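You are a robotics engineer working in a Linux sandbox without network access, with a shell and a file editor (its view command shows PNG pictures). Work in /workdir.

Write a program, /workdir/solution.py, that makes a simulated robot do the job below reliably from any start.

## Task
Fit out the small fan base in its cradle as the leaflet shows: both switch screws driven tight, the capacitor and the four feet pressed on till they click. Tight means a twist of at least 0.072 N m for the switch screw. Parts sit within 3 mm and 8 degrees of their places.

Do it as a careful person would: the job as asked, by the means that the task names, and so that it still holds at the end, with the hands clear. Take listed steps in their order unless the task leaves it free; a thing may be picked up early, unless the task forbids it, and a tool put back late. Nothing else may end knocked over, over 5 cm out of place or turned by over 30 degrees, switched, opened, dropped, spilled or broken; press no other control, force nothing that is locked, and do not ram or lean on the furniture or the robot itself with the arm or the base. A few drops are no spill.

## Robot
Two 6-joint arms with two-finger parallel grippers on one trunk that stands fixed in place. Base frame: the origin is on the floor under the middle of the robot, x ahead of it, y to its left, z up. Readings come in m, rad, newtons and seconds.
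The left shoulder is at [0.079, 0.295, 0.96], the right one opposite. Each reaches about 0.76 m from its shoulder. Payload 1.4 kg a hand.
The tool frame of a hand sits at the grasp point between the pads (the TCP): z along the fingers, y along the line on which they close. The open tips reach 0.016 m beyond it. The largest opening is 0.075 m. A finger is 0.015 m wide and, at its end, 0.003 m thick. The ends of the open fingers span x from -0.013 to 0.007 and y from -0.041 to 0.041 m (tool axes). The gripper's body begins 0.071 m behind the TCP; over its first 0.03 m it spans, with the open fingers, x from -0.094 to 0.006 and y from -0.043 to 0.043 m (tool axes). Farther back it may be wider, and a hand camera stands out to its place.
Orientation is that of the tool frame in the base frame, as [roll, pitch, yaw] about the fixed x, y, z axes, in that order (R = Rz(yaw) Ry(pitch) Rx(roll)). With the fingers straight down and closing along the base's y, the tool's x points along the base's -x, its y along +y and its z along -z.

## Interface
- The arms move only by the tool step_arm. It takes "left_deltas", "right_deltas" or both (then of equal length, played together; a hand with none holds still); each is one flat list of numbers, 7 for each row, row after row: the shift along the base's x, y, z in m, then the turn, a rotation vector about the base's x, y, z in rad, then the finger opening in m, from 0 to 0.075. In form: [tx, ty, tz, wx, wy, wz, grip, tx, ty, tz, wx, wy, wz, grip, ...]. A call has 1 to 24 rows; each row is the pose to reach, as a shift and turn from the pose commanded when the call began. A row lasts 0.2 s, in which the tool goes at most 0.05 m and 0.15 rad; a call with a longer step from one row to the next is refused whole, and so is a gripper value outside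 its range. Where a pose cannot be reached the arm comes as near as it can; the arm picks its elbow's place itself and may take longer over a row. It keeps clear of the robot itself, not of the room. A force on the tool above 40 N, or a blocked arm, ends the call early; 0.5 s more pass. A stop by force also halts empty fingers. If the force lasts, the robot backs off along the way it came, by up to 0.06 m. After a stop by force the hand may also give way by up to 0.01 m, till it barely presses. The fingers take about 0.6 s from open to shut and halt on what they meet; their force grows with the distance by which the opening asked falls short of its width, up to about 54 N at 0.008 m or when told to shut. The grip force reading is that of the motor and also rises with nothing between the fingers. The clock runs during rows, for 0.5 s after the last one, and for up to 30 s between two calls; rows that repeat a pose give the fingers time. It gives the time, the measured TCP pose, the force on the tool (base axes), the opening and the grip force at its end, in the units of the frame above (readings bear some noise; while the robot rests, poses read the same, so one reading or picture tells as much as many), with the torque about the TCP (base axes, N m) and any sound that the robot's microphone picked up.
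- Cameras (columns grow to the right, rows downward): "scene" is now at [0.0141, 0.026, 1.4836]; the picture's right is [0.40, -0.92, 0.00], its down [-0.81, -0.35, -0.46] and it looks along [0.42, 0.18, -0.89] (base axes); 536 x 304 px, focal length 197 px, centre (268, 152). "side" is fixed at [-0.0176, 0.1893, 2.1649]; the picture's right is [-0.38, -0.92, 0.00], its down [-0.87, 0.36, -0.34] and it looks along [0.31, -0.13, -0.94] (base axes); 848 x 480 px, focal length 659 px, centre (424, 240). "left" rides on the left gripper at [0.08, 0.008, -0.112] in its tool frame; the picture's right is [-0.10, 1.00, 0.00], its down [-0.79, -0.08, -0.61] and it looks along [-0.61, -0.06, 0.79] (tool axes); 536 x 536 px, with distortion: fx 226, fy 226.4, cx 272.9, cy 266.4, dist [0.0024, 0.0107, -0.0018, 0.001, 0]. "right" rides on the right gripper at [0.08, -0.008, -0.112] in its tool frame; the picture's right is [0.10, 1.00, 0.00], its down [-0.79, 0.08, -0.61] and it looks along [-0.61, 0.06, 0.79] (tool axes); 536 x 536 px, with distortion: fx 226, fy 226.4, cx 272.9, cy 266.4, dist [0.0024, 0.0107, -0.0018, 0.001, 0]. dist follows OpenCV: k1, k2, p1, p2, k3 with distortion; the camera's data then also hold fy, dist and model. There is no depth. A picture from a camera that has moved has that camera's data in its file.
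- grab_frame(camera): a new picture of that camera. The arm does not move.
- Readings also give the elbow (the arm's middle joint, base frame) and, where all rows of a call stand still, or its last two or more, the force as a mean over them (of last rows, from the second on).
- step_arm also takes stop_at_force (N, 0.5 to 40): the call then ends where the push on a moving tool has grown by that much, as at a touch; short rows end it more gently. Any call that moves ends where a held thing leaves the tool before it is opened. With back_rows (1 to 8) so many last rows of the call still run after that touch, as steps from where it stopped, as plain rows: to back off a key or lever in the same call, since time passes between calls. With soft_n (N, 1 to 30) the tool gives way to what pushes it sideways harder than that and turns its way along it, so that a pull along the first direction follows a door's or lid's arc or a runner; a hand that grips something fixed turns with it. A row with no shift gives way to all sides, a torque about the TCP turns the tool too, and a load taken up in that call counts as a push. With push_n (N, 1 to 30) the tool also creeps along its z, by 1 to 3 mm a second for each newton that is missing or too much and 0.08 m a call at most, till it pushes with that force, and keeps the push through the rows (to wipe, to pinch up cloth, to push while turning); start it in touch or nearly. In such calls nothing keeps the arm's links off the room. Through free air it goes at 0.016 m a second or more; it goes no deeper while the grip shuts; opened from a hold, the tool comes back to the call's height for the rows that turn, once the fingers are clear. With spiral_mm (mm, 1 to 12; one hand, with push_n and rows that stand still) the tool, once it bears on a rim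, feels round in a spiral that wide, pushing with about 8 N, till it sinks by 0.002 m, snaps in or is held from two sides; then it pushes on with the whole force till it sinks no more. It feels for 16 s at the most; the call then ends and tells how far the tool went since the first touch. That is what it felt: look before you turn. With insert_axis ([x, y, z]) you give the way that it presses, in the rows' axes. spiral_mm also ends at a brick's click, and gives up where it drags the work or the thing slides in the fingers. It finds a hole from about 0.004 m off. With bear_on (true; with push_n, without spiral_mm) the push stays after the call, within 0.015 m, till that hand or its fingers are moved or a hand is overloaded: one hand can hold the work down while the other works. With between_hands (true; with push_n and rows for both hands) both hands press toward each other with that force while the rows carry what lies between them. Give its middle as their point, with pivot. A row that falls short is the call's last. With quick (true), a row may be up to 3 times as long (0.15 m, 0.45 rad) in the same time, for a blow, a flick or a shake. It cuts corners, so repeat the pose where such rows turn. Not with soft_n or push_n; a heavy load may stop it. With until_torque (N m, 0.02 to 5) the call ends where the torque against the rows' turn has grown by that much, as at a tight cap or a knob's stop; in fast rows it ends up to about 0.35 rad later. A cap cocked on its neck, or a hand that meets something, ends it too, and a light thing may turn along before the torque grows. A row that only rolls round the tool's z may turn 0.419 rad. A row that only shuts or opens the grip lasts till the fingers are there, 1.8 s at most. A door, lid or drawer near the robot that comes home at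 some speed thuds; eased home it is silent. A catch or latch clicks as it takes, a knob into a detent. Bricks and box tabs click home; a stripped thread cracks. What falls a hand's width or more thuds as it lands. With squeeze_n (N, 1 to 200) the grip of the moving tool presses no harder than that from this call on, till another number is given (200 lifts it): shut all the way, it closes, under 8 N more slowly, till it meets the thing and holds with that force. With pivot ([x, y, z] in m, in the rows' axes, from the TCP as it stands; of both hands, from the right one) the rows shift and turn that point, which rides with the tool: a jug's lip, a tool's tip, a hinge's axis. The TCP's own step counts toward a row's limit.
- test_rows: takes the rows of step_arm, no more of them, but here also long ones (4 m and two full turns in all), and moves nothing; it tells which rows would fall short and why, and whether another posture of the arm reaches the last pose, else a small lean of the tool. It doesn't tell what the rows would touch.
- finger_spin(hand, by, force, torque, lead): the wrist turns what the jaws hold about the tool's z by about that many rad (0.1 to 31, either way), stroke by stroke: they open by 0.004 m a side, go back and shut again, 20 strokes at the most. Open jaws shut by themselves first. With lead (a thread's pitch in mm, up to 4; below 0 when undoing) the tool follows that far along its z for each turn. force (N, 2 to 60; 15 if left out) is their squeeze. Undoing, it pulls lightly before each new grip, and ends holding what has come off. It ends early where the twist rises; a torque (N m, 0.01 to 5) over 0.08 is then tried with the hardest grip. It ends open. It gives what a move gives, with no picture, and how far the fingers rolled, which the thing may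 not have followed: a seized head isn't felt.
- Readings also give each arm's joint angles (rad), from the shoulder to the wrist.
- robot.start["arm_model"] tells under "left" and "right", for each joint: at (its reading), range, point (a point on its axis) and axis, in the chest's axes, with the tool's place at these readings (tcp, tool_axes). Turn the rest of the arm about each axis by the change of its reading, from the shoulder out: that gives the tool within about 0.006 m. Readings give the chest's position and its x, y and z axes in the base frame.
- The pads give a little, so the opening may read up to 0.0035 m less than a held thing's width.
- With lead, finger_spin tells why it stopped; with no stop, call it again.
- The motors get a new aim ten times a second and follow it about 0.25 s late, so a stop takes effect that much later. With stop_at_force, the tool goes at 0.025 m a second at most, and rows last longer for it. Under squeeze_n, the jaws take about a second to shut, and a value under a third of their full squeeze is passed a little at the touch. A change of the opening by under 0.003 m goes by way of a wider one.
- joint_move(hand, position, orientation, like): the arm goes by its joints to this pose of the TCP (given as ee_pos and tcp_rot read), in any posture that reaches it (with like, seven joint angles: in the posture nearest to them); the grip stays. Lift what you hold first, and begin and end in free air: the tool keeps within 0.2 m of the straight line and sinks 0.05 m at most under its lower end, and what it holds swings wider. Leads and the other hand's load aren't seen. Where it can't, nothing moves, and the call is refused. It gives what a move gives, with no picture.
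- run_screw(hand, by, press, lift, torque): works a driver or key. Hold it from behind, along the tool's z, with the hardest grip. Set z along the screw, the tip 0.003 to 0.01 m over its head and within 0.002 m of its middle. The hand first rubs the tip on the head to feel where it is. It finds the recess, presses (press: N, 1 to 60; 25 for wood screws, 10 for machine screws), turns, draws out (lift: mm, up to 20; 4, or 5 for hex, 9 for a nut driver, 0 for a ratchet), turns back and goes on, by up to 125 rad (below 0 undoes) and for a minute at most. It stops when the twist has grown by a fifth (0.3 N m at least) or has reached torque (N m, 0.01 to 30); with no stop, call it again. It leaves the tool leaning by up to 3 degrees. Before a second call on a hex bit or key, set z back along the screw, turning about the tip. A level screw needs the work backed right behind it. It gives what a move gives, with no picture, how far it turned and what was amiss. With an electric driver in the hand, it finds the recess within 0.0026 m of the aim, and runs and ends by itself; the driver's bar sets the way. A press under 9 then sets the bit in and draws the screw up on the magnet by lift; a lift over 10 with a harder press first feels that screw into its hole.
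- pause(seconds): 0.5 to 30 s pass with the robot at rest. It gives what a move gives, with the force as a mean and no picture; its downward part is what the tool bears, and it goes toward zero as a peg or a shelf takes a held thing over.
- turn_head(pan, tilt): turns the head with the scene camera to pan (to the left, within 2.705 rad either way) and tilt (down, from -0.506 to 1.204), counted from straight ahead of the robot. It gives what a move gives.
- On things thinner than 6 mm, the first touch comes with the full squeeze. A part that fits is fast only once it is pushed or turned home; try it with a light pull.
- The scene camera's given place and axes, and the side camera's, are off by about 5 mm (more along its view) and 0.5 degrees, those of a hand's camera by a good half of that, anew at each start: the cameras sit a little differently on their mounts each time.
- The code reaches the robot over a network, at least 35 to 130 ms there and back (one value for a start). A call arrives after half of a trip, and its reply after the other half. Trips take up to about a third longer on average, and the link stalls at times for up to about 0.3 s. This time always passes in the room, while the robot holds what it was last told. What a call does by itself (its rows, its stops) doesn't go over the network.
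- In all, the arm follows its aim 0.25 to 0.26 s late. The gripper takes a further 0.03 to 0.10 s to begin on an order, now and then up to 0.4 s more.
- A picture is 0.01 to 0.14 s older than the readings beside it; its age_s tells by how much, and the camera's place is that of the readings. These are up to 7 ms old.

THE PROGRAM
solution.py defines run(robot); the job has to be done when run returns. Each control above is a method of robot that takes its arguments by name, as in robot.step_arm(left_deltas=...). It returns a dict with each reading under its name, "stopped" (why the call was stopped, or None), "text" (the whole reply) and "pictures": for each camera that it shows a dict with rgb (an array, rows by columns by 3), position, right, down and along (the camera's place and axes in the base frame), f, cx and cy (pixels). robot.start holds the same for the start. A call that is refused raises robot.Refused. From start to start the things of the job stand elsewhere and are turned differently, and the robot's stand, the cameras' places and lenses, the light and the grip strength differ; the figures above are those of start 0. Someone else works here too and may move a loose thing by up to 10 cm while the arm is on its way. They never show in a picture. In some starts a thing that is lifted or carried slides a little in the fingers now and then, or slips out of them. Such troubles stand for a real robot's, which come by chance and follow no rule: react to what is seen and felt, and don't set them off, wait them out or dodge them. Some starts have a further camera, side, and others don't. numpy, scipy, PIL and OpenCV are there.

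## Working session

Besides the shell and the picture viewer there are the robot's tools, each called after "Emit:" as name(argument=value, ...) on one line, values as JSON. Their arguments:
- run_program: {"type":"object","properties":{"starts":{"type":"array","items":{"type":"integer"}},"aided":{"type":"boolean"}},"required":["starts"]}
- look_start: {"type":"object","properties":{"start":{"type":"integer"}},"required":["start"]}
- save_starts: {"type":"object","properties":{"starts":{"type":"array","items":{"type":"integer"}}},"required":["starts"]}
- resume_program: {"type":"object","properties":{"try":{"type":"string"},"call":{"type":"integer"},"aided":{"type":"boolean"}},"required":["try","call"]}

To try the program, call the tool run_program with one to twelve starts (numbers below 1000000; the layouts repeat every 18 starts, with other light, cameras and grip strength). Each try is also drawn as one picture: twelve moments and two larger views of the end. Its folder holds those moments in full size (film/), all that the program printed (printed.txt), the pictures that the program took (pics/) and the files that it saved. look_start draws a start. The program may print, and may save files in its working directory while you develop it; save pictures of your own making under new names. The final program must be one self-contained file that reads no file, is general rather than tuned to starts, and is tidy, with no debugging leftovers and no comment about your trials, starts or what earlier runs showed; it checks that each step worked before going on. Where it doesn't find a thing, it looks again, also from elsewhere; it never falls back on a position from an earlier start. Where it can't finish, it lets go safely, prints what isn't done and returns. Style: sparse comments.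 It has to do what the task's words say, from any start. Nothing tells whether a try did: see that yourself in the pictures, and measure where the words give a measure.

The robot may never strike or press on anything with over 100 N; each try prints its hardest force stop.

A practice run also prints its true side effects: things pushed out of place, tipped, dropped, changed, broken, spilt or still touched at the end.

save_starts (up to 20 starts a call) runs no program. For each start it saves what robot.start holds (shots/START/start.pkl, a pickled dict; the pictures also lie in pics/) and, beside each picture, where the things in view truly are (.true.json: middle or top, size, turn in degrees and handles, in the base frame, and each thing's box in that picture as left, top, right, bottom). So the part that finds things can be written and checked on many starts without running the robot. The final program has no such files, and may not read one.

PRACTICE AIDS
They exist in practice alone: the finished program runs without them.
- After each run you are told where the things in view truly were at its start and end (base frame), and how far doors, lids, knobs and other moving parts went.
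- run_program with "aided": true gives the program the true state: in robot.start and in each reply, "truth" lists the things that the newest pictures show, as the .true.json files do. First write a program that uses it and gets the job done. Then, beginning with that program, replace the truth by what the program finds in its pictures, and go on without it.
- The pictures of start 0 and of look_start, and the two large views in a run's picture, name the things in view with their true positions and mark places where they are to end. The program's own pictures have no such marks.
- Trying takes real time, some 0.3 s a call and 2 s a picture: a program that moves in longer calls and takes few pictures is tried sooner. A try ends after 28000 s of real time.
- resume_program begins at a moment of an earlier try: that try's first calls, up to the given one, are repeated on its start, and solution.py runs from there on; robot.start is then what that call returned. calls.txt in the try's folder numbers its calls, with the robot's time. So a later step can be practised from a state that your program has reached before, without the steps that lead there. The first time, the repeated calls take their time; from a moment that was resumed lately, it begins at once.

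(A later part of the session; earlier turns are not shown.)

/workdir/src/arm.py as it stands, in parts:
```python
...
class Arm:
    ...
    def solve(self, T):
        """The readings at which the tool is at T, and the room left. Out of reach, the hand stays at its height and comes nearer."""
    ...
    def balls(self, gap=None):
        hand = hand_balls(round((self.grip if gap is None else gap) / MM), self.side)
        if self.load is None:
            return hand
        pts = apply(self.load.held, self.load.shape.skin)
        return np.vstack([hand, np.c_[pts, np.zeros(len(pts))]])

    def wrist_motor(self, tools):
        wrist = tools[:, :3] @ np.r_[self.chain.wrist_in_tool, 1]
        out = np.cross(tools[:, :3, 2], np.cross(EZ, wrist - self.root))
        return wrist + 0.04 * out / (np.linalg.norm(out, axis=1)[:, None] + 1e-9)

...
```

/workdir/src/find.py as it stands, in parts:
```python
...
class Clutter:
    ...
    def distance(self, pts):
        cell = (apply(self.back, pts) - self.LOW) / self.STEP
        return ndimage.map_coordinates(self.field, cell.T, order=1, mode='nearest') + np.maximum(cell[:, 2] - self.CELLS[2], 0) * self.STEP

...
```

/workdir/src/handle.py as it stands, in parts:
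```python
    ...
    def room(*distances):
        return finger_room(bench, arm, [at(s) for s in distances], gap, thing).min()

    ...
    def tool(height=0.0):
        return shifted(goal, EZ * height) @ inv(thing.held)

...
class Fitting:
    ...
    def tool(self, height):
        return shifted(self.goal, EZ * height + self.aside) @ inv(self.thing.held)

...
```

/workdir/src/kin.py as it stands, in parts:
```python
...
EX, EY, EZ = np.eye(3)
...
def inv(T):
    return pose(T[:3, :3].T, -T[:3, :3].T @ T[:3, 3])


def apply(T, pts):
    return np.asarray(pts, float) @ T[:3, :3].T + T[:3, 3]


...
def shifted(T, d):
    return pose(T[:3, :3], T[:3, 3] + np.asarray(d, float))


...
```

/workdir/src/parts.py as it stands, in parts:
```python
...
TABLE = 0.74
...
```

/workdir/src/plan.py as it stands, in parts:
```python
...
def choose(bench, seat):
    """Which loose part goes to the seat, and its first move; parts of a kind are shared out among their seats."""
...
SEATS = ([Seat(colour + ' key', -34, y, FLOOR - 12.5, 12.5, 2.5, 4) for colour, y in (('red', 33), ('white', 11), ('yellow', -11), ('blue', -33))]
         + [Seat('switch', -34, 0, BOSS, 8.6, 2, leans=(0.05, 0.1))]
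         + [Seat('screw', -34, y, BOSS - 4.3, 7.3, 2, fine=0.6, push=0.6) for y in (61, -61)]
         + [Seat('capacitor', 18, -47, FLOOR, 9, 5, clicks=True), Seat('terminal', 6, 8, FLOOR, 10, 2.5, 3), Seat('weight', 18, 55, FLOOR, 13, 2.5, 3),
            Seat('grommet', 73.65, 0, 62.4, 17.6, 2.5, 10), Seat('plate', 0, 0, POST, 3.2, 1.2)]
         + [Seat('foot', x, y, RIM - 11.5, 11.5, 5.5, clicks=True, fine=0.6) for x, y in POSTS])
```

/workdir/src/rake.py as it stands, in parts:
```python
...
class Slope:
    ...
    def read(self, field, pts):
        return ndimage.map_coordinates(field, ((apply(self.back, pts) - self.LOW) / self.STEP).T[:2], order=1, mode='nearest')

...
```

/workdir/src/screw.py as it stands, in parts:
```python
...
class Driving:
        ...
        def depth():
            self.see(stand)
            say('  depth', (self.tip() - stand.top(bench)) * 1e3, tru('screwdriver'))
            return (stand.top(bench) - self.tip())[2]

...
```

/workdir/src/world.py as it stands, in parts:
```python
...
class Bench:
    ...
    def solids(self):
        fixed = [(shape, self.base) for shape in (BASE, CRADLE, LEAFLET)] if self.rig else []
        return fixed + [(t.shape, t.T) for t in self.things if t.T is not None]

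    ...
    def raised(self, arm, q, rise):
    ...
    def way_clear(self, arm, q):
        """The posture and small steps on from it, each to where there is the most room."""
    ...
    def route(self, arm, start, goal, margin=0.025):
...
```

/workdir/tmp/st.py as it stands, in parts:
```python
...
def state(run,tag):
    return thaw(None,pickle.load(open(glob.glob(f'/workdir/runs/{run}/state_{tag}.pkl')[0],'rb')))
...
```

```bash
cd /workdir; cat src/world.py | sed -n 95,263p
```

```text
        return not len(tight) or (room(between_) >= needed(between_) - 0.003).all()

    def raised(self, arm, q, rise):
        T = arm.tool(q)
        inward = unit(np.r_[arm.root[:2] - T[:2, 3], 0])
        for pull in (0, 0.15, 0.3, 0.6):
            up, room = arm.solve(shifted(T, (EZ + inward * pull) * rise))
            if room > 0:
                return up
        return q

    def way_clear(self, arm, q):
        """The posture and small steps on from it, each to where there is the most room."""
        path = [q]
        while len(path) < 10 and self.room(arm, arm.tool(path[-1]))[0] < 0.028:
            ends = path[-1] + self.rng.normal(0, 1, (80, 6)) * (0.012, 0.02, 0.04, 0.04, 0.04, 0.04)
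            ends = ends.clip(np.maximum(arm.chain.lo + FRICTION, LOWEST), arm.chain.hi - FRICTION)
            tools = np.array([arm.tool(p) for end in ends for p in ((path[-1] + end) / 2, end)])
            path.append(ends[(self.room(arm, tools) + 0.1 * tools[:, 2, 3]).reshape(-1, 2).sum(1).argmax()])
        return path

    def route(self, arm, start, goal, margin=0.025):
        rises = sorted(((a, b) for a in (0, 0.04, 0.08, 0.14) for b in (0, 0.04, 0.08, 0.14)), key=sum)
        for hub in (False, True):
            for a, b in rises:
                way = [self.raised(arm, start, a)] * (a > 0) + [self.raised(arm, goal, b)] * (b > 0) + [goal]
                if hub:
                    middle = (start + goal) / 2
                    way.insert(int(a > 0), np.r_[middle[0], 0.25, 1.3, 1.3, middle[4:]])
                if all(self.free(arm, p, q, margin) for p, q in zip([start] + way, way)):
                    return way
        return None

    def travel(self, arm, goal, grip=None, may_clear=True):
        arm.grip = arm.grip if grip is None else min(grip, OPEN)
        if self.room(arm, arm.tool(goal), alone=True)[0] < 0.001:
            say('goal blocked')
            return False
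        for _ in range(2):
            way = self.route(arm, arm.q, goal)
            if way is None and may_clear:
                self.park(arm.partner)
                way = self.route(arm, arm.q, goal)
            if way is None:
                say('winding')
                out, into = self.way_clear(arm, arm.q), self.way_clear(arm, goal)
                way = next(filter(None, (self.route(arm, out[-1], into[-1], margin) for margin in (0.025, 0.012, 0.004))), None)
                way = way and out[1:] + way + into[-2::-1]
            if way is None:
                return False
            arrived = arm.follow(way)
            arm.fix = np.eye(4)
            if arrived:
                return True
            say('not arrived', (arm.q - goal) * 1e3)
            arm.adrift = True
            if may_clear:
                self.park(arm.partner)
        return False

    def go(self, arm, goal, grip=None):
        if not self.travel(arm, goal, grip):
            raise Trouble('the %s arm does not get where it is sent' % arm.name)

    def park(self, arm):
        away = np.array([0.95 * arm.side * arm.chain.A[0, 2], -0.1, 1.55, 1.2, math.pi / 2, 0])
        if abs(arm.q - away).max() > 0.1:
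            self.travel(arm, away, may_clear=False)

    # looking

    def outlooks(self, arm, target, distance, spin=None, tilt=None, show=None, slant=None):
        """Postures from which the arm's camera faces the target, the best first.
        show: points that should not be hidden. slant: the line of sight's angle from upright."""
        n, u = 2500, self.rng.uniform
        heading = math.atan2(*(target - arm.root)[1::-1]) + u(-0.5, 0.5, n) * (spin is None)
        turn = u(-2.2, 2.2, n) if spin is None else spin + u(-0.3, 0.3, n)
        lean = u(-0.3, 1.0, n) if tilt is None else tilt + u(-0.15, 0.15, n)
        R = Rotation.from_euler('ZYZ', np.c_[heading, -lean, turn]).as_matrix() @ DOWN
        aside, far = u(-0.4, 0.4, n), distance / u(0.4, 1, n)
        ray = np.einsum('nij,nj->ni', R, np.c_[u(-0.42, -0.12, n), aside, np.ones(n)])
        ray /= np.linalg.norm(ray, axis=1)[:, None]
        eyes, tools = target - ray * far[:, None], np.tile(np.eye(4), (n, 1, 1))
        tools[:, :3, :3], tools[:, :3, 3] = R, eyes - R @ arm.lens[:3, 3]
        q, room = arm.reach(tools)
        ok = np.nonzero((room > 0.05) & (ray[:, 2] < -0.3))[0]
        cost = far / distance / -ray[:, 2] if slant is None else far / distance + 6 * (np.arccos(-ray[:, 2]) - slant) ** 2
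        cost += aside ** 2 + 0.08 * abs(q - arm.q).max(1)
        ok = ok[np.argsort(cost[ok])][:400]
        if len(ok):
            ok = ok[self.room(arm, tools[ok]) > 0.03][:100]
        if show is not None:
            walls = [(shape, inv(T)) for shape, T in self.solids() + self.sighted if shape.depth(apply(inv(T), [target]))[0] > 0]
            hid = {}
            for k in ok[:40]:
                load = [(arm.load.shape, inv(tools[k] @ arm.load.held))] if arm.load else []
                hid[k] = np.any([shape.blocks(apply(back, show), apply(back, eyes[k])) for shape, back in walls + load], 0).mean()
            ok = sorted(hid, key=lambda k: cost[k] + 5 * hid[k])
        return [arm.solve(tools[k])[0] for k in ok[:12]]

    def face(self, arm, target, distance, **how):
        for q in self.outlooks(arm, np.asarray(target), distance, **how):
            if self.route(arm, self.way_clear(arm, arm.q)[-1], q) is not None and self.travel(arm, q):
                return True
        return False

    def look_at(self, arm, target, distance, **how):
        return self.look(arm, target) if self.face(arm, target, distance, **how) else None

    def dress(self, view):
        """Work out where the camera was, by the joints and by the base in the picture, and what may hide things from it."""
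        arm = view.arm
        stand, true = arm.links(view.q, view.play)
        tool = stand @ arm.chain.fk(true)
        view.fix = view.earlier
        if view.seen is not None:
            A = adjoint(pose(None, -tool[:3, 3]) @ self.base)
            stiff = A.T @ np.diag(1 / np.square([0.003] * 3 + [0.008] * 3)) @ A
            now, before = (untwist(inv(self.base) @ T) for T in (tool @ arm.mount() @ view.seen, inv(view.earlier) @ self.base))
            x = np.linalg.solve(view.info / 4 + 3 * stiff, view.info / 4 @ now + 2 * stiff @ before)
            view.fix = self.base @ inv(self.base @ twist(x))
        view.tool = view.fix @ tool
        view.T = view.tool @ arm.mount()
        view.hiders = [(hand_shape(round(view.gap / MM)), view.tool, 0.0012), (hand_shape(round(view.beside[1] / MM)), view.beside[0], 0.003)]
        view.hiders += [(t.shape, t.T, -0.0003 if t.name == 'plate' else 0.0008) for t in self.things if t.T is not None]
        view.load = view.tool @ arm.load.held if arm.load else None
        if arm.load:
            view.hiders.append((arm.load.shape, view.load, 0.0012))

    def look(self, arm, target=None):
        view = View(self.robot.grab_frame(camera=arm.name)['pictures'][arm.name])
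        view.arm, view.q, view.play, view.gap, view.earlier = arm, arm.q, arm.play, arm.gap, arm.fix
        view.beside, view.seen, view.share, view.target = (arm.partner.tool(), arm.partner.gap), None, 0.0, target
        self.dress(view)
        if len(view.visible(BASE, self.base)) > (150 if self.learning else 60):
            known = sum(s[0] is arm for s in self.rig.sightings) > 3
            fit = fit_edges(BASE, self.base, [view], [0.006] * 3 + [0.02] * 3, (5, 4, 3, 2, 1.5, 1.5)) if known else None
            if fit is None or fit.share < 0.6:
                search = (42, (-0.1, -0.05, 0, 0.05, 0.1)) if self.learning else (15,)
                guess = view.T @ inv(swing_to_match(BASE, self.base, view, *search)) @ self.base
                other = fit_edges(BASE, guess, [view], [0.02] * 3 + [0.1] * 3, (10, 8, 6, 5, 4, 3, 2, 2, 1.5, 1.5)) if self.learning else \
                    fit_edges(BASE, guess, [view], [0.006] * 3 + [0.02] * 3, (6, 5, 4, 3, 2, 1.5, 1.5), self.base)
                fit = other if fit is None or other.share > fit.share + 0.1 else fit
            view.share = fit.share
            if fit.share > 0.5:
                view.seen, view.info = inv(view.T) @ fit.T, fit.info
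                if self.learning:
                    self.rig.add(view, fit)
                self.dress(view)
        arm.fix = view.fix
        view.hiders += [(BASE, self.base, 0), (CRADLE, self.base, 0)]
        return view

    def find_base(self):
        pan, tilt = self.robot.start['head pan, tilt']
        for turn in (0, 0.4, -0.4, 0.8, -0.8):
            self.robot.turn_head(pan=pan + turn, tilt=tilt)
            view = View(self.robot.grab_frame(camera='scene')['pictures']['scene'])
            hsv = cv2.cvtColor(view.rgb, cv2.COLOR_RGB2HSV)
            teal = (abs(hsv[..., 0] - 92.0) < 9) & (hsv[..., 1] > 90) & (hsv[..., 2] > 30)
            outlines = cv2.findContours(teal.astype(np.uint8), cv2.RETR_EXTERNAL, cv2.CHAIN_APPROX_NONE)[0]
            for outline in sorted(outlines, key=cv2.contourArea, reverse=True)[:3]:
                middle, size, angle = cv2.minAreaRect(view.on_level(outline[:, 0], TABLE + 0.075)[:, :2].astype(np.float32))
                if 0.13 < min(size) < 0.2 and 0.18 < max(size) < 0.25:
                    yaw = math.radians(angle + 90 * (size[0] > size[1]))
                    yaw += math.pi * (np.dot(middle, (math.cos(yaw), math.sin(yaw))) < 0)
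                    self.rig = Rig(self.arms, flat(*middle, TABLE, yaw))
                    return
        raise Trouble('the fan base is not in sight')
```

```bash
cd /workdir; cat src/world.py | sed -n 1,95p; cat tmp/pv.py; cat tmp/st.py | head -30
```

```text
# ---------------------------------------------------------------- the bench

TRUNK = Shape().prism(rect(300, 400, 0, (-20, 0)), 0, 1600, edges='').prism(rect(350, 600), 0, 878, edges='')
for _y in (-300, 300):
    TRUNK.prism(disc(130, (60, _y), 8), 800, 1010, edges='')
TRUNK.done()
LEAFLET = Shape().prism(rect(300, 520, 0, (310, 0)), 0, 260, rect(120, 520, 0, (400, 0)), edges='').done()


class Thing:
    """T: its pose while it lies somewhere. held: its pose in the tool frame while a hand has it."""

    def __init__(self, name, T, rest):
        self.name, self.kind, self.shape = name, KINDS[name], KINDS[name].shape
        self.T, self.held, self.rest, self.fitted, self.misses, self.doubted, self.near = T, None, rest, False, [], False, None

    @property
    def at(self):
        return apply(self.T, self.kind.middle)

    @property
    def skin(self):
        return apply(self.T, self.shape.skin[::2])


class Bench:
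    """What is known to stand where, and the ways round it."""

    def __init__(self, robot):
        self.robot = robot
        self.arms = [Arm(robot, name) for name in HANDS]
        self.arms[0].partner, self.arms[1].partner = self.arms[::-1]
        self.rig, self.things, self.ceiling, self.clutter = None, [], TABLE + 0.16, None
        self.rng, self.learning, self.sighted = np.random.default_rng(0), True, []

    @property
    def base(self):
        return self.rig.base

    def solids(self):
        fixed = [(shape, self.base) for shape in (BASE, CRADLE, LEAFLET)] if self.rig else []
        return fixed + [(t.shape, t.T) for t in self.things if t.T is not None]

    def room(self, arm, tools, balls=None, but=None, alone=False):
        """For each of the tool's poses the least distance of the hand from everything else."""
        tools, balls = np.reshape(tools, (-1, 4, 4)), arm.balls() if balls is None else balls
        if len(tools) > 120:
            return np.concatenate([self.room(arm, tools[k:k + 120], balls, but, alone) for k in range(0, len(tools), 120)])
        pts, r = balls[:, :3] @ tools[:, :3, :3].transpose(0, 2, 1) + tools[:, None, :3, 3], balls[:, 3]
        if arm is not None:
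            pts, r = np.concatenate([pts, arm.wrist_motor(tools)[:, None]], 1), np.r_[r, 0.038]
        d = pts[..., 2] - self.ceiling
        if arm is not None and self.rig:
            # the wall is thinner than the gaps between the balls, so what lies across it has to pass over it
            back = inv(self.base)
            tips = beyond_wall(apply(back, tools[:, :3] @ (0, 0, 0.012, 1)))[:, None]
            across = (beyond_wall(pts @ back[:3, :3].T + back[:3, 3]) * tips < 0) & (abs(tips) > 0.008)
            d[across] = np.minimum(d[across], pts[across, 2] - TABLE - RIM * MM)
        pts, r, d = pts.reshape(-1, 3), np.tile(r, len(tools)), d.ravel()
        solids = [(shape, T) for shape, T in self.solids() if but is None or T is not but.T] + self.sighted + [(TRUNK, np.eye(4))]
        if not alone:
            solids += arm.partner.solids()
        low, high = pts.min(0), pts.max(0)
        for shape, T in solids:
            middle, within = apply(T, shape.ball[:3]), shape.ball[3] + 0.04
            if np.linalg.norm(middle - middle.clip(low, high)) < within + 0.05:
                near = np.nonzero(np.einsum('ij,ij->i', pts - middle, pts - middle) < (within + r) ** 2)[0]
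                if len(near):
                    d[near] = np.minimum(d[near], shape.depth(apply(inv(T), pts[near])))
        if self.clutter is not None:
            near = pts[:, 2] - r < TABLE + 0.09
            d[near] = np.minimum(d[near], self.clutter.distance(pts[near]))
        return (d - r).reshape(len(tools), -1).min(1)

    def free(self, arm, a, b, margin):
        """Whether the joints' straight way keeps the margin; near its ends it may be as tight as they are."""
        way = np.linalg.norm((arm.tool(a) - arm.tool(b))[:3, 3]) + 0.1 * abs(b - a).max()
        slope = 0.3 * way * (abs(b - a)[[0, 4, 5]].max() > 0.02)

        def room(s):
            return self.room(arm, [arm.tool(a + k * (b - a)) for k in s])

        s = np.linspace(0, 1, int(abs(b - a).max() / 0.06) + 3)
        coarse = room(s)

        def needed(s):
            return np.minimum(margin, np.minimum(coarse[0] + np.where(coarse[0] < 0, 0.3 * way, slope) * s, coarse[-1] + slope * (1 - s)) - 0.002)

        if (coarse < needed(s)).any():
            return False
        tight = s[:-1][np.minimum(coarse[:-1], coarse[1:]) < 0.03]
        between_ = (tight[:, None] + s[1] * np.array([0.25, 0.5, 0.75])).ravel()
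        return not len(tight) or (room(between_) >= needed(between_) - 0.003).all()
exec(open('/workdir/tmp/st.py').read())
import json
def views(run,W,first=0,last=10**9):
    """(call number, view, truth) for every hand picture of a run"""
    L=log(run);files=sorted(glob.glob(f'/workdir/runs/{run}/pics/*.png'),key=lambda f:int(f.split('/')[-1].split('_')[0]))
    G=[(i,c) for i,c in enumerate(L['calls']) if c[0]=='grab_frame'];files=files[len(files)-len(G):]
    n0=len(open(glob.glob(f'/workdir/runs/{run}/calls.txt')[0]).read().strip().split('\n'))-len(L['calls'])
    class Cam:
        def grab_frame(s,camera): return {'pictures':{camera:s.d}}
    W.robot=Cam()
    for f,(i,c) in zip(files,G):
        cam=c[1]['camera']
        if cam not in HANDS or not first<=n0+i+1<=last: continue
        r=next((L['calls'][k][2] for k in range(i,-1,-1) if cam+'_joint angles' in L['calls'][k][2]),L['start'])
        W.robot.d=dict(c[2]['pictures'][cam],rgb=cv2.imread(f)[...,::-1].copy())
        for a in W.arms: a.note(r);a.play=np.zeros(6);a.fix=np.eye(4)
        yield n0+i+1,W.look(W.arms[HANDS.index(cam)]),c[2].get('truth')
class Quiet:
    n=0;t=0;truth=None;log=sys.stdout
SPY=Quiet()
import sys,glob,os
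__name__='x'
for f in 'kin shape see parts hand kinds arm world find plan handle rake screw job devlog'.split():
    if os.path.exists(f'/workdir/src/{f}.py'): exec(open(f'/workdir/src/{f}.py').read())
def state(run,tag):
    return thaw(None,pickle.load(open(glob.glob(f'/workdir/runs/{run}/state_{tag}.pkl')[0],'rb')))
def log(run): return pickle.load(open(glob.glob(f'/workdir/runs/{run}/log.pkl')[0],'rb'))
```

```bash
cd /workdir; cat > tmp/a1.py <<'E'
exec(open('/workdir/tmp/pv.py').read())
W=state('034_start128','14')
a=W.arms[0];print(a.q,W.arms[1].q)
for t in W.things:
    if t.T is not None: print(t.name,t.fitted,apply(inv(W.base),t.at)*1e3)
print('room',W.room(a,a.tool()),W.room(a,a.tool(),alone=True))
print(len(W.sighted))
th,mv=choose(W,SEATS[15])
print(mv.cost,mv.take)
for h in (0.02,0.04,0.06,0.08):
  q=a.solve(shifted(mv.take,EZ*h))[0];print(h,q,W.room(a,a.tool(q)),W.route(a,a.q,q) is not None)
for b in W.arms:
  away = np.array([0.95 * b.side * b.chain.A[0, 2], -0.1, 1.55, 1.2, math.pi / 2, 0])
  print(away,W.room(b,b.tool(away)), b.tool(away)[:3,3],W.route(b,b.q,away) is not None)
E
python tmp/a1.py; grep -c winding runs/034_start*/log.txt; grep -c "goal blocked" runs/034_start*/log.txt
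```

```text
[-0.4  0.2  2.1  0.6  1.7  0.3] [-0.9 -0.1  1.6  1.2  1.6  0. ]
parts block False [ -36.9 -223.8    9.5]
foot True [56.  81.  80.5]
foot True [ 56.  -81.   80.5]
foot True [-56.   81.   80.5]
weight True [18. 55. 48.]
tool block False [  71.9 -290.5   21.1]
terminal True [ 6.   8.  45.9]
foot False [126.9  71.2  11.7]
plate True [ 0.  -0.  82.9]
switch True [-34.    0.   64.4]
blue key True [-34.  -33.   40.3]
capacitor True [ 18.  -47.   52.3]
screw True [-34.   61.   57.1]
white key True [-34.   11.   40.3]
red key True [-34.   33.   40.3]
yellow key True [-34.  -11.   40.3]
grommet True [73.6 -0.  69.7]
screw True [-34.  -61.   57.1]
driver False [  72.  -290.5   69.8]
room [0.] [0.]
0
3.5638276177293484 [[-1.   0.   0.1  0.5]
 [-0.   1.  -0.   0.6]
 [-0.1 -0.  -1.   0.8]
 [ 0.   0.   0.   1. ]]
0.02 [-0.5  1.2  0.7  1.2  1.5 -0.6] [0.] False
0.04 [-0.5  1.2  0.6  1.3  1.5 -0.6] [0.] False
0.06 [-0.5  1.2  0.5  1.3  1.5 -0.6] [-0.] True
0.08 [-0.5  1.2  0.5  1.4  1.5 -0.6] [0.] False
[-0.9 -0.1  1.6  1.2  1.6  0. ] [0.1] [0.2 0.5 1.1] True
[-0.9 -0.1  1.6  1.2  1.6  0. ] [0.1] [ 0.2 -0.6  1.1] True
runs/034_start126/log.txt:1
runs/034_start127/log.txt:0
runs/034_start128/log.txt:16
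runs/034_start129/log.txt:3
runs/034_start130/log.txt:2
runs/034_start131/log.txt:0
runs/034_start132/log.txt:3
runs/034_start133/log.txt:3
runs/034_start134/log.txt:1
runs/034_start135/log.txt:20
runs/034_start136/log.txt:0
runs/034_start137/log.txt:3
runs/034_start126/log.txt:0
runs/034_start127/log.txt:0
runs/034_start128/log.txt:0
runs/034_start129/log.txt:0
runs/034_start130/log.txt:0
runs/034_start131/log.txt:0
runs/034_start132/log.txt:0
runs/034_start133/log.txt:0
runs/034_start134/log.txt:0
runs/034_start135/log.txt:0
runs/034_start136/log.txt:0
runs/034_start137/log.txt:0
```

```bash
cd /workdir; cat src/arm.py
```

```text
# ---------------------------------------------------------------- the arms

FRICTION, SAG = np.array([[9, 32, 18, 16, 16, 12], [0, -4, -4, 0.5, 0, 0]]) * 1e-3
# a short pulse of the aim moves a joint by GAIN times what the pulse has beyond BREAKAWAY
GAIN, BREAKAWAY = np.array([0.8, 0.68, 0.62, 0.54, 0.6, 0.62]), np.array([12, 28, 16, 11, 14.5, 12.5]) * 1e-3
SCATTER = np.array([2.5, 2, 4, 2, 1.3, 1.5]) * 1e-3
STIFFNESS = np.array([80, 80, 80, 40, 10, 10.0])
LOWEST, HIGHEST = np.array([-9, -9, 0.53, -9, -9, -9]), np.array([1.15, 9, 2.55, 9, 9, 9])
OPEN = 0.075


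class Trouble(Exception):
    pass


class Dropped(Trouble):
    pass


class Mishap(Trouble):
    pass


class Missing(Trouble):
    pass


def gravity_torque(chain, F):
    tau = np.zeros(6)
    at = np.array([apply(M, p) for M, p in zip(F, chain.P)])
    ax = np.array([M[:3, :3] @ a for M, a in zip(F, chain.A)])
    masses = ((1, chain.P[1] + (0, 0, 0.13), 1.47), (2, chain.P[2] + (-0.05, 0, 0.12), 0.98), (3, chain.P[3] + (0, 0, 0.04), 0.47),
              (4, chain.wrist, 0.4), (5, apply(chain.home, (-0.04, 0, -0.09)), 0.6))
    for i, p, m in masses:
        lever = apply(F[i], p) - at[:i + 1]
        tau[:i + 1] += 9.81 * m * (ax[:i + 1, 1] * lever[:, 0] - ax[:i + 1, 0] * lever[:, 1])
    return tau


class Arm:
    # errors: joint zeros, sag, gear play, the shoulder's place, the camera's place (6 each)
    USUAL = np.r_[[0] * 6, 0, 0.5, 1.5, 3.5, 3.5, 0, -2.6, -1.8, -0.5, -0.8, -2, -1.4, [0] * 12] * 1e-3
    SPREAD = np.r_[8, 12, 12, 50, 25, 45, 0.1, 0.5, 1, 2, 4, 0.1, 0.4, [0.8] * 5, 2, 2, 2, 2, 2, 0.1, 3, 3, 3, 5, 5, 5] * 1e-3

    def __init__(self, robot, name):
        self.robot, self.name, self.chain = robot, name, Chain(robot.start, name)
        self.side, self.root = self.chain.side, self.chain.P[0]
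        self.note(robot.start)
        self.lens = inv(self.chain.fk(self.q)) @ View(robot.start['pictures'][name]).told
        self.errors, self.sure = self.USUAL.copy(), None
        self.sent, self.grip = self.chain.fk(self.q), min(self.gap, OPEN)
        self.play, self.fix, self.load, self.clicks = np.zeros(6), np.eye(4), None, 0
        self.partner, self.adrift, self.halted = None, True, False
        self.tint, self.tint_doubt, self.dbg = np.array([0.12, -0.23]), 0.4, []
        elbow, wrist = self.chain.P[2:4]
        self.forearm = pose(rot(EY * math.atan2(*(wrist - elbow)[::2])), elbow)

    def note(self, reply):
        """The pose is read more finely than the joints, but says little about a nearly straight elbow: use both."""
        q = np.array(reply[self.name + '_joint angles'])[[0, 1, 3, 4, 5, 6]]
        T, R = self.chain.fk(q), Rotation.from_euler('xyz', reply[self.name + '_tcp_rot']).as_matrix()
        weight = np.repeat([12, 2], 3)
        J = self.chain.jacobian(q) * weight[:, None]
        left = np.r_[reply[self.name + '_ee_pos'] - T[:3, 3], rotvec(R @ T[:3, :3].T)] * weight
        self.q = q + np.linalg.solve(J.T @ J + np.eye(6), J.T @ left)
        self.gap, self.reply = reply[self.name + '_finger_gap'], reply

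    # where the hand truly is

    def links(self, q, play, tau=None):
        e = self.errors
        tau = gravity_torque(self.chain, self.chain.frames(q)) if tau is None else tau
        stand = pose(None, self.root) @ twist(e[18:24]) @ pose(None, -self.root)
        return stand, q + e[:6] + e[6:12] * tau + e[12:18] * play

    def tool(self, q=None):
        stand, true = self.links(self.q, self.play) if q is None else self.links(q, 0)
        return self.fix @ stand @ self.chain.fk(true)

    def mount(self):
        return self.lens @ twist(self.errors[24:])

    def reach(self, tools):
        """For the tool's poses the true joint angles, and the room left to the limits."""
        true, room = self.chain.ik(pose(None, self.root) @ inv(self.fix @ pose(None, self.root) @ twist(self.errors[18:24])) @ tools)
        q = true - self.errors[:6]
        limits = np.minimum(q - np.maximum(self.chain.lo + FRICTION, LOWEST), np.minimum(self.chain.hi - FRICTION, HIGHEST) - q)
        return true, np.minimum(limits.min(-1), np.where(room < 0, room, 9))

    def solve(self, T):
        """The readings at which the tool is at T, and the room left. Out of reach, the hand stays at its height and comes nearer."""
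        true, room = self.reach(T)
        if true[2] < LOWEST[2] - 0.08:
            nearer = np.tile(T, (150, 1, 1))
            nearer[:, :3, 3] += np.outer(np.arange(150) * 0.002, unit(np.r_[(self.root - apply(T, self.chain.wrist_in_tool))[:2], 0]))
            options = self.reach(nearer)[0]
            true = options[np.argmax(options[:, 2] > LOWEST[2] - 0.08)]
        return 2 * true - self.links(true, 0)[1], room

    def measure_mount(self, views):
        """The fingers in the pictures tell how the camera sits on the hand."""
        bare = [copy.copy(v) for v in views]
        for v in bare:
            v.T, v.hiders = self.lens, []
        fit = fit_edges([finger_outline(v.gap / MM) for v in bare], np.eye(4), bare, Arm.SPREAD[24:], (12, 10, 8, 6, 4, 3, 2, 1.5, 1.5))
        if fit.share > 0.5:
            blur = 9 * np.linalg.inv(fit.info + np.eye(6) * 1e2) + np.diag([0.25e-3] * 3 + [1e-3] * 3) ** 2
            A = adjoint(self.lens)
            self.sure = untwist(inv(self.lens) @ inv(fit.T) @ self.lens), A.T @ np.linalg.inv(blur) @ A

    def balls(self, gap=None):
        hand = hand_balls(round((self.grip if gap is None else gap) / MM), self.side)
        if self.load is None:
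            return hand
        pts = apply(self.load.held, self.load.shape.skin)
        return np.vstack([hand, np.c_[pts, np.zeros(len(pts))]])

    def wrist_motor(self, tools):
        wrist = tools[:, :3] @ np.r_[self.chain.wrist_in_tool, 1]
        out = np.cross(tools[:, :3, 2], np.cross(EZ, wrist - self.root))
        return wrist + 0.04 * out / (np.linalg.norm(out, axis=1)[:, None] + 1e-9)

    def solids(self):
        tool = self.tool()
        parts = [(hand_shape(round(self.gap / MM)), tool), (CAMERA, tool @ self.lens), (FOREARM, self.chain.frames(self.q)[2] @ self.forearm)]
        return parts + ([(self.load.shape, tool @ self.load.held)] if self.load else [])

    # moving

    def send(self, aims, grip=None, **options):
        """One row for each of these motor aims, and more where a step would be too long."""
        self.grip = self.grip if grip is None else float(np.clip(grip, 0, OPEN))
        if self.adrift:
            self.anchor()
        far = 2.8 if options.get('quick') else 0.95
        poses, last = [], self.sent
        for q in aims:
            T = self.chain.fk(np.clip(q, np.maximum(self.chain.lo + 0.003, LOWEST - 0.2), self.chain.hi - 0.003))
            d = untwist(inv(last) @ T)
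            n = max(1, math.ceil(max(np.linalg.norm(d[:3]) / 0.05, np.linalg.norm(d[3:]) / 0.15) / far))
            poses += [between(last, T, k / n) for k in range(1, n + 1)]
            last = T
        while poses:
            rows = [np.r_[T[:3, 3] - self.sent[:3, 3], rotvec(T[:3, :3] @ self.sent[:3, :3].T), self.grip] for T in poses[:24]]
            n = next((i for i, r in enumerate(rows) if np.linalg.norm(r[3:6]) > 2.8), len(rows))
            self.note(self.robot.step_arm(**{self.name + '_deltas': np.ravel(rows[:n]).tolist()}, **options))
            self.sent, poses = poses[n - 1], poses[n:]
            self.clicks += 'snap' in self.reply['text']
            self.halted = bool(self.reply['stopped']) or 'out of reach' in self.reply['text']
            if self.halted:
                self.adrift, self.partner.adrift, poses = True, True, []
            if self.load and self.gap < 0.002:
                raise Dropped('the %s has slipped out' % self.load.name)

    def friction(self, q):
        return FRICTION + (0, 0.0028 * (abs(gravity_torque(self.chain, self.chain.frames(q))[1]) - 10), 0, 0, 0, 0)

    def ease(self, q, force=(0, 0, 0), at=None):
        """The motor aim that leaves the joints at ease at q, while the tool presses with this force."""
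        force = force(q) if callable(force) else force
        lever = np.zeros(3) if at is None else apply(pose(self.chain.fk(q)[:3, :3]), at)
        wrench = np.r_[force, np.cross(lever, force)] + (0, 0, 9.81 * self.load.kind.mass if self.load else 0, 0, 0, 0)
        return q + self.chain.jacobian(q).T @ wrench / STIFFNESS + SAG

    def follow(self, path, grip=None, pace=1.0, force=(0, 0, 0), at=None, **options):
        """Along the joint path, with the friction made up for."""
        aims, last = [], self.q
        for q in path:
            d = untwist(inv(self.chain.fk(last)) @ self.chain.fk(q))
            n = max(1, math.ceil(max(np.linalg.norm(d[:3]) / 0.04, np.linalg.norm(d[3:]) / 0.125, abs(q - last).max() / 0.16) / pace))
            for k in range(1, n + 1):
                self.play = np.clip(self.play + (q - last) / n / 0.003, -1, 1)
                step = last + (q - last) * k / n
                aims.append(self.ease(step, force, at) + 0.9 * self.friction(step) * self.play * np.clip(abs(q - last) / 0.004, 0, 1))
            last = q
        self.send(aims + aims[-1:], grip, **options)
        d = untwist(inv(self.chain.fk(last)) @ self.chain.fk(self.q))
        return not self.halted and np.linalg.norm(d[:3]) < 0.025 and np.linalg.norm(d[3:]) < 0.1

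    def shake(self, path, strength, force=(0, 0, 0), at=None):
        """Along the joint path while the motors rock to and fro, which frees the joints from their friction."""
        knots = np.linspace(0, len(strength) - 1, len(path))
        middle = [self.ease(np.array([np.interp(k, knots, column) for column in np.array(path).T]), force, at) for k in range(len(strength))]
        rock = self.friction(self.q) * (1, 1, -1, 1, 1, 1)
        self.play = np.zeros(6)
        self.send([q + rock * s * (-1) ** i for i, (q, s) in enumerate(zip(middle, strength)) for _ in (0, 1)] + middle[-1:], quick=True)

    def dip(self, depth, force=0.0, at=None):
        """Lower the tool by the shoulder alone, on an arc that the other joints' friction keeps exact."""
        ease, step = self.ease(self.q, -EZ * force, at), -depth / self.chain.jacobian(self.q)[2, 1]
        self.play[1] = np.sign(step)
        aim = ease + np.eye(6)[1] * (step + 1.1 * self.friction(self.q)[1] * np.sign(step))
        self.send([(ease + aim) / 2, aim, aim])

    def pulse(self, step, more=0):
        """Move some joints by a small step, while friction keeps the others where they are."""
        before, ease = self.q, self.ease(self.q)
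        kick = np.sign(step) * (BREAKAWAY + self.friction(self.q) - FRICTION + more) + step / GAIN
        self.send([ease + kick] * 2 + [ease + step], quick=True)
        self.play = np.clip(self.play + (self.q - before) / 0.003, -1, 1)

    def settle(self, goal, weights, offset=0, tries=10):
        """Pulse the joints that serve best, till the tool's weighted error (shift and turn, base axes) is under 1.
        goal gives the wanted pose anew after each pulse, as the play in the gears shows only in pictures."""
        more, errors = np.zeros((2, 6)), []
        for turn in range(tries + 1):
            T, tool = goal(), self.tool()
            error = weights @ np.r_[(T - tool)[:3, 3], rotvec(T[:3, :3] @ tool[:3, :3].T)] + offset
            errors.append(np.linalg.norm(error))
            if errors[-1] < 1 or turn == tries or turn > 3 and min(errors[-4:]) > max(2.5, 0.9 * errors[-5]):
                return errors[-1]
            J, best = weights @ self.chain.jacobian(self.q + self.errors[:6]), (np.inf, None)
            risk = 0.02 + 0.15 * np.sum((J * SCATTER) ** 2, 0)
            for chosen in list(itertools.product((0, 1), repeat=6))[1:]:
                A = J * chosen
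                step = np.linalg.solve(A.T @ A + np.eye(6) * 300, A.T @ error)
                cost = np.sum((error - J @ step) ** 2) + 300 * step @ step + np.dot(chosen, np.minimum(risk, 0.7))
                best = min(best, (cost, step), key=lambda b: b[0])
            step, before = best[1] / max(1, abs(best[1]).max() / 0.025), self.q
            way = (step > 0).astype(int), np.arange(6)
            self.pulse(step, more[way])
            if self.halted:
                return 9.0
            more[way] += np.clip((step - self.q + before) * np.sign(step) * 0.6, -0.003, 0.004)
            self.dbg.append((step, self.q - before, error))

    def fingers(self, grip, **options):
        self.send([self.ease(self.q)] * 2, grip, **options)

    def anchor(self):
        """Make the commanded pose known again: a stop resets it for both arms."""
        T, self.adrift = self.chain.fk(self.q), False
        like = list(self.reply[self.name + '_joint angles'])
        turn = Rotation.from_matrix(T[:3, :3]).as_euler('xyz').tolist()
        try:
            self.note(self.robot.joint_move(hand=self.name, position=T[:3, 3].tolist(), orientation=turn, like=like))
        except self.robot.Refused:
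            pass
        self.sent = T


class Rig:
    """Learns the arms' errors and the base's place from every picture that shows the base."""

    def __init__(self, arms, base):
        self.arms, self.base, self.sightings = arms, base, []

    def add(self, view, fit):
        tau = gravity_torque(view.arm.chain, view.arm.chain.frames(view.q))
        blur = 4 * np.linalg.inv(fit.info + np.eye(6) * 1e2) + np.diag([0.25e-3] * 3 + [0.6e-3] * 3) ** 2
        self.sightings.append((view.arm, view.q, view.play, tau, inv(view.T) @ fit.T, blur))
        for _ in range(3 if len(self.sightings) < 16 else 1):
            self.improve()

    def improve(self):
        H, b = np.diag(np.r_[[Arm.SPREAD[k % 30] ** -2 for k in range(60)], 1e2, 1e2, 1e1]), np.zeros(63)
        for i, arm in enumerate(self.arms):
            own = slice(30 * i, 30 * i + 30)
            b[own] = (arm.USUAL - arm.errors) / arm.SPREAD ** 2
            if arm.sure is not None:
                lens = slice(30 * i + 24, 30 * i + 30)
                H[lens, lens] += arm.sure[1]
                b[lens] += arm.sure[1] @ (arm.sure[0] - arm.errors[24:])
        back = inv(self.base)
        for arm, q, play, tau, seen, blur in self.sightings:
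            stand, true = arm.links(q, play, tau)
            F = [back @ stand @ M for M in arm.chain.frames(true)]
            camera = F[-1] @ arm.chain.home @ arm.mount()
            ax = np.array([M[:3, :3] @ a for M, a in zip(F, arm.chain.A)])
            joints = np.c_[np.cross([apply(M, p) for M, p in zip(F, arm.chain.P)], ax), ax].T
            J, k = np.zeros((6, 63)), 30 * self.arms.index(arm)
            J[:, k:k + 30] = np.hstack([joints, joints * tau, joints * play, adjoint(back @ pose(None, arm.root)), adjoint(camera)])
            J[:, 60:] = -np.eye(6)[:, [0, 1, 5]]
            r = untwist(camera @ seen)
            W = np.linalg.inv(blur + joints @ joints.T * 1e-3 ** 2)
            if sum(s[0] is arm for s in self.sightings) > 3:
                W = W / max(1, r @ W @ r / 20) ** 0.8
            H += J.T @ W @ J
            b -= J.T @ W @ r
        x = np.linalg.solve(H, b)
        for i, arm in enumerate(self.arms):
            arm.errors = arm.errors + x[30 * i:30 * i + 30]
        self.base = self.base @ flat(x[60], x[61], 0, x[62])
```

```bash
cd /workdir; cat > tmp/a1.py <<'E'
exec(open('/workdir/tmp/pv.py').read())
W=state('034_start128','14')
a=W.arms[0]
th,mv=choose(W,SEATS[15])
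def why(a,q):
    T=a.tool(q);balls=a.balls();pts=np.vstack([apply(T,balls[:,:3]),a.wrist_motor(T[None])]);r=np.r_[balls[:,3],0.038]
    out=[]
    for nm,(shape,S) in zip(['base','cradle','leaflet']+[t.name for t in W.things if t.T is not None],W.solids()):
        d=shape.depth(apply(inv(S),pts))-r
        if d.min()<0.03: out.append('%s %.0f(%d)'%(nm,d.min()*1e3,d.argmin()))
    d=W.clutter.distance(pts)-r
    d[pts[:,2]-r>TABLE+0.09]=1
    out.append('clutter %.0f %s'%(d.min()*1e3,apply(inv(W.base),pts[d.argmin()])*1e3))
    return '%.0f'%(W.room(a,T)[0]*1e3),out
for h in (0,0.02,0.04,0.06,0.08,0.12):
  q=a.solve(shifted(mv.take,EZ*h))[0];print(h,a.solve(shifted(mv.take,EZ*h))[1].round(2),why(a,q))
q=a.solve(shifted(mv.take,EZ*0.04))[0]
for b in (0.04,0.08,0.14): print(b,why(a,W.raised(a,q,b)),apply(inv(W.base),a.tool(W.raised(a,q,b))[:3,3])*1e3)
print([why(a,p)[0] for p in W.way_clear(a,q)])
print(why(a,a.q))
E
python tmp/a1.py; grep -n "LEAFLET" src/*.py
```

```text
0 0.21 ('3', ['base 16(168)', 'cradle 11(112)', 'leaflet 16(165)', 'foot 3(16)', 'plate 19(168)', 'clutter 338 [90.6 58.6 89.6]'])
0.02 0.16 ('11', ['base 16(134)', 'cradle 17(84)', 'leaflet 20(183)', 'foot 11(0)', 'plate 21(152)', 'clutter 343 [97.4 59.8 87.9]'])
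0.04 0.1 ('20', ['cradle 21(56)', 'leaflet 20(183)', 'clutter 349 [104.4  61.2  88.2]'])
0.06 0.0 ('-7', ['cradle 24(12)', 'leaflet -7(194)', 'clutter 354 [110.7  63.8  83.3]'])
0.08 -0.2 ('13', ['leaflet 13(194)', 'clutter 1000 [110.6  67.   94.4]'])
0.12 -0.28 ('-5', ['leaflet -5(192)', 'clutter 1000 [ 98.9  70.  134.4]'])
0.04 ('14', ['leaflet 14(194)', 'clutter 1000 [108.6  67.3  94.4]']) [120.3  73.3 110.9]
0.08 ('2', ['leaflet 2(192)', 'clutter 1000 [ 91.1  71.3 134.4]']) [102.8  77.4 150.9]
0.14 ('40', ['clutter 1000 [ 32.6  84.7 194.4]']) [ 44.3  90.7 210.9]
['20', '29']
('19', ['foot 19(2)', 'clutter 1000 [-62.8  66.2 111.8]'])
src/find.py:15:        if shape is LEAFLET:
src/find.py:376:        if shape not in (LEAFLET, *but):
src/find.py:378:    paint(view, leaflet, LEAFLET, bench.base @ pose(None, -EX * 0.006))
src/world.py:9:LEAFLET = Shape().prism(rect(300, 520, 0, (310, 0)), 0, 260, rect(120, 520, 0, (400, 0)), edges='').done()
src/world.py:43:        fixed = [(shape, self.base) for shape in (BASE, CRADLE, LEAFLET)] if self.rig else []
```

View /workdir/runs/034_start128/film.png

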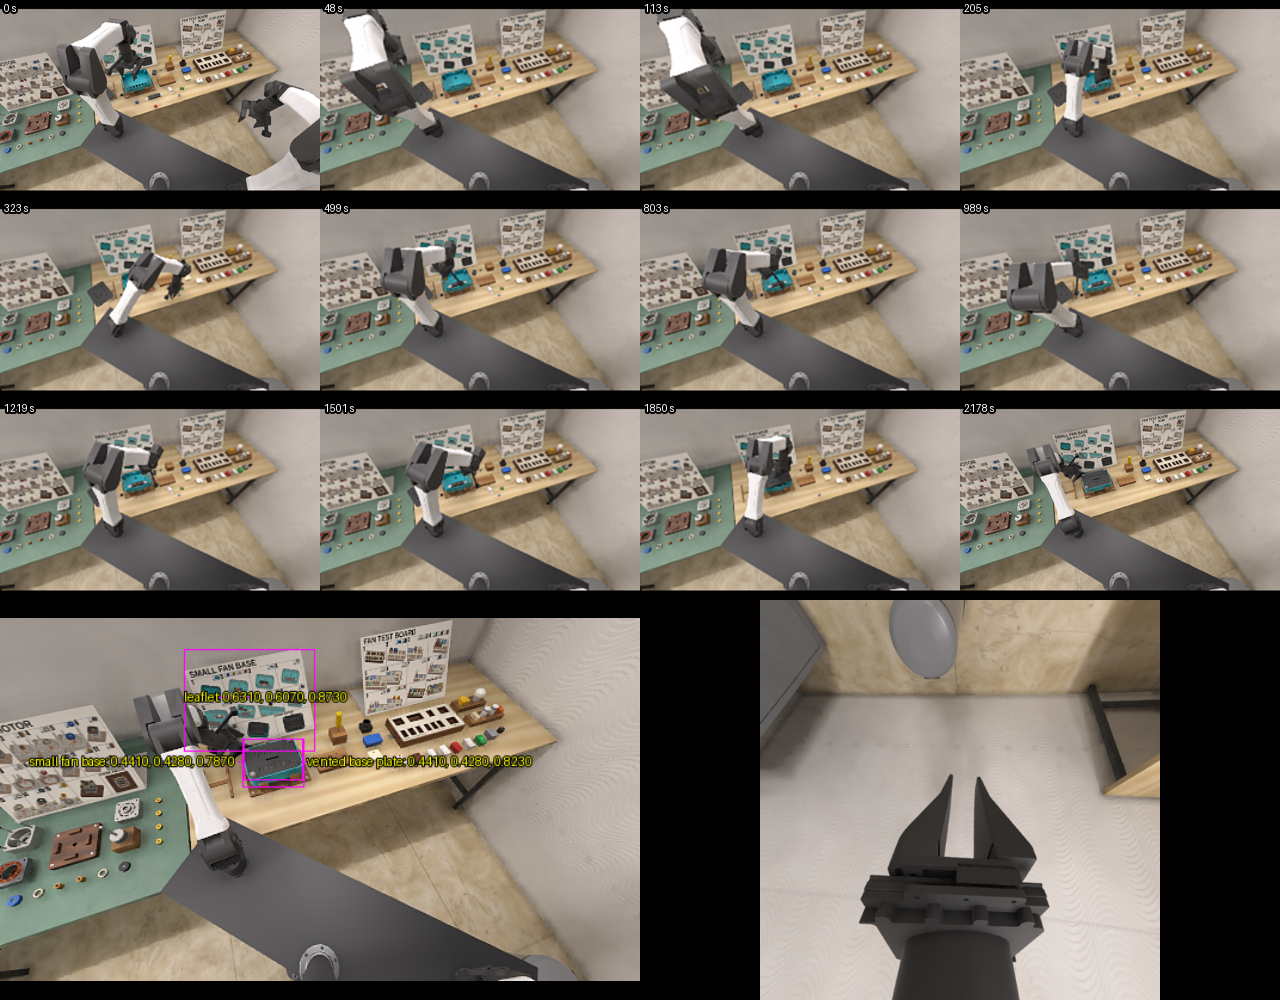

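```bash
cd /workdir; grep -n "def depth" -A22 src/shape.py; grep -n "def prism" -A22 src/shape.py; cat src/hand.py | sed -n 25,55p
```

```text
99:    def depth(self, pts):
100-        """Signed distance of the points from the solids (never more than the true one)."""
101-        low, high = self.hull.min(0), self.hull.max(0)
102-        d = np.linalg.norm(np.maximum(np.maximum(low - pts, pts - high), 0), axis=1)
103-        near = d < 0.03
104-        if near.any():
105-            close = pts[near].T
106-            d[near] = np.min([(planes[:, :3] @ close - planes[:, 3:]).max(0) for planes in self.solids], 0)
107-        return d
34:    def prism(self, low, z0, z1, high=None, T=None, edges='tbs', solid=True, inward=False):
35-        """edges: t, b, s for the top, bottom and sides; a capital takes them only where they form an outline."""
36-        T = np.eye(4) if T is None else T
37-        high = low if high is None else high
38-        n = len(low)
39-        A, B = apply(T, np.c_[low, np.full(n, z0)]), apply(T, np.c_[high, np.full(n, z1)])
40-        A2, B2, up = np.roll(A, -1, 0), np.roll(B, -1, 0), T[:3, 2]
41-        N = np.cross(B2 - A, B - A2)
42-        N *= (-1 if inward else 1) / np.linalg.norm(N, axis=1)[:, None]
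43-        for i in range(n):
44-            if 't' in edges.lower():
45-                self.edge(*(B[i], B2[i])[::-1 if inward else 1], up, N[i], 'T' in edges)
46-            if 'b' in edges.lower():
47-                self.edge(*(A2[i], A[i])[::-1 if inward else 1], -up, N[i], 'B' in edges)
48-            if 's' in edges.lower():
49-                self.edge(A[i], B[i], N[i - 1], N[i], 'S' in edges or N[i - 1] @ N[i] > 0.8)
50-        if solid:
51-            normals = np.vstack([N, up, -up])
52-            self.solids.append(np.c_[normals, np.sum(normals * np.vstack([A, B[0], A[0]]), 1) * MM])
53-            self.faces.append([np.array([A[i], A2[i], B2[i], B[i]]) * MM for i in range(n)] + [B * MM, A[::-1] * MM])
54-        return self
55-
56-    def mark(self, poly, z, T=None):
            s.prism(finger_cut(a, y), a[0], b[0], finger_cut(b, y), edges='ST' if b[0] == 16 else 'S')
    return s.done()


@functools.lru_cache(None)
def hand_shape(gap):
    s = Shape(1.5).prism(rect(104, 100, 0, (-43, 0)), -210, -68, edges='')
    for y in (-gap / 2 - 1e-3, gap / 2 + 1e-3):
        for a, b in zip(FINGER, FINGER[1:]):
            s.prism(finger_cut(a, y), a[0], b[0], finger_cut(b, y), edges='')
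    return s.done()


@functools.lru_cache(None)
def hand_balls(gap, side):
    """The hand as balls (x, y, z, radius) in the tool frame."""
    out = []
    for i, z in enumerate(np.r_[16:-14:-3, -14:-46:-4, -46:-54:-1.75, -60]):
        cut = finger_cut([z] + [np.interp(z, FINGER[:, 0], FINGER[:, k]) for k in (1, 2, 3)], gap / 2 + 1e-3)
        cut = [*cut[:3], cut[3], cut[1:3].mean(0)] if i % 3 == 0 else cut[2:] if -53 < z < -46 else cut[:3]
        out += [(x, k * y, z, 0) for x, y in cut for k in (-1, 1)]
    out += [(x, y, -80, 10) for x in (-84, -58, -30, -2) for y in np.linspace(-1, 1, 5) * max(33, gap / 2 + 15)]
    out += [(-44, 0, -120, 36), (-44, 0, -160, 42), (-44, 0, -200, 45), (86, 8 * side, -120, 18)]
    out += [(x, x / 10 * side, -103 - x / 5, 8) for x in (15, 30, 45, 60)]
    return np.array(out, float) * MM


def pad_overlap(xz):
    """How far the points lie inside the pad's outline."""
    x, z = xz.T
    return np.min([16 - z, np.interp(z, PAD[:, 0], PAD[:, 1]) - x, (x - np.interp(z, PAD[:, 0], PAD[:, 2])) * 0.8, z + 14], 0)
```

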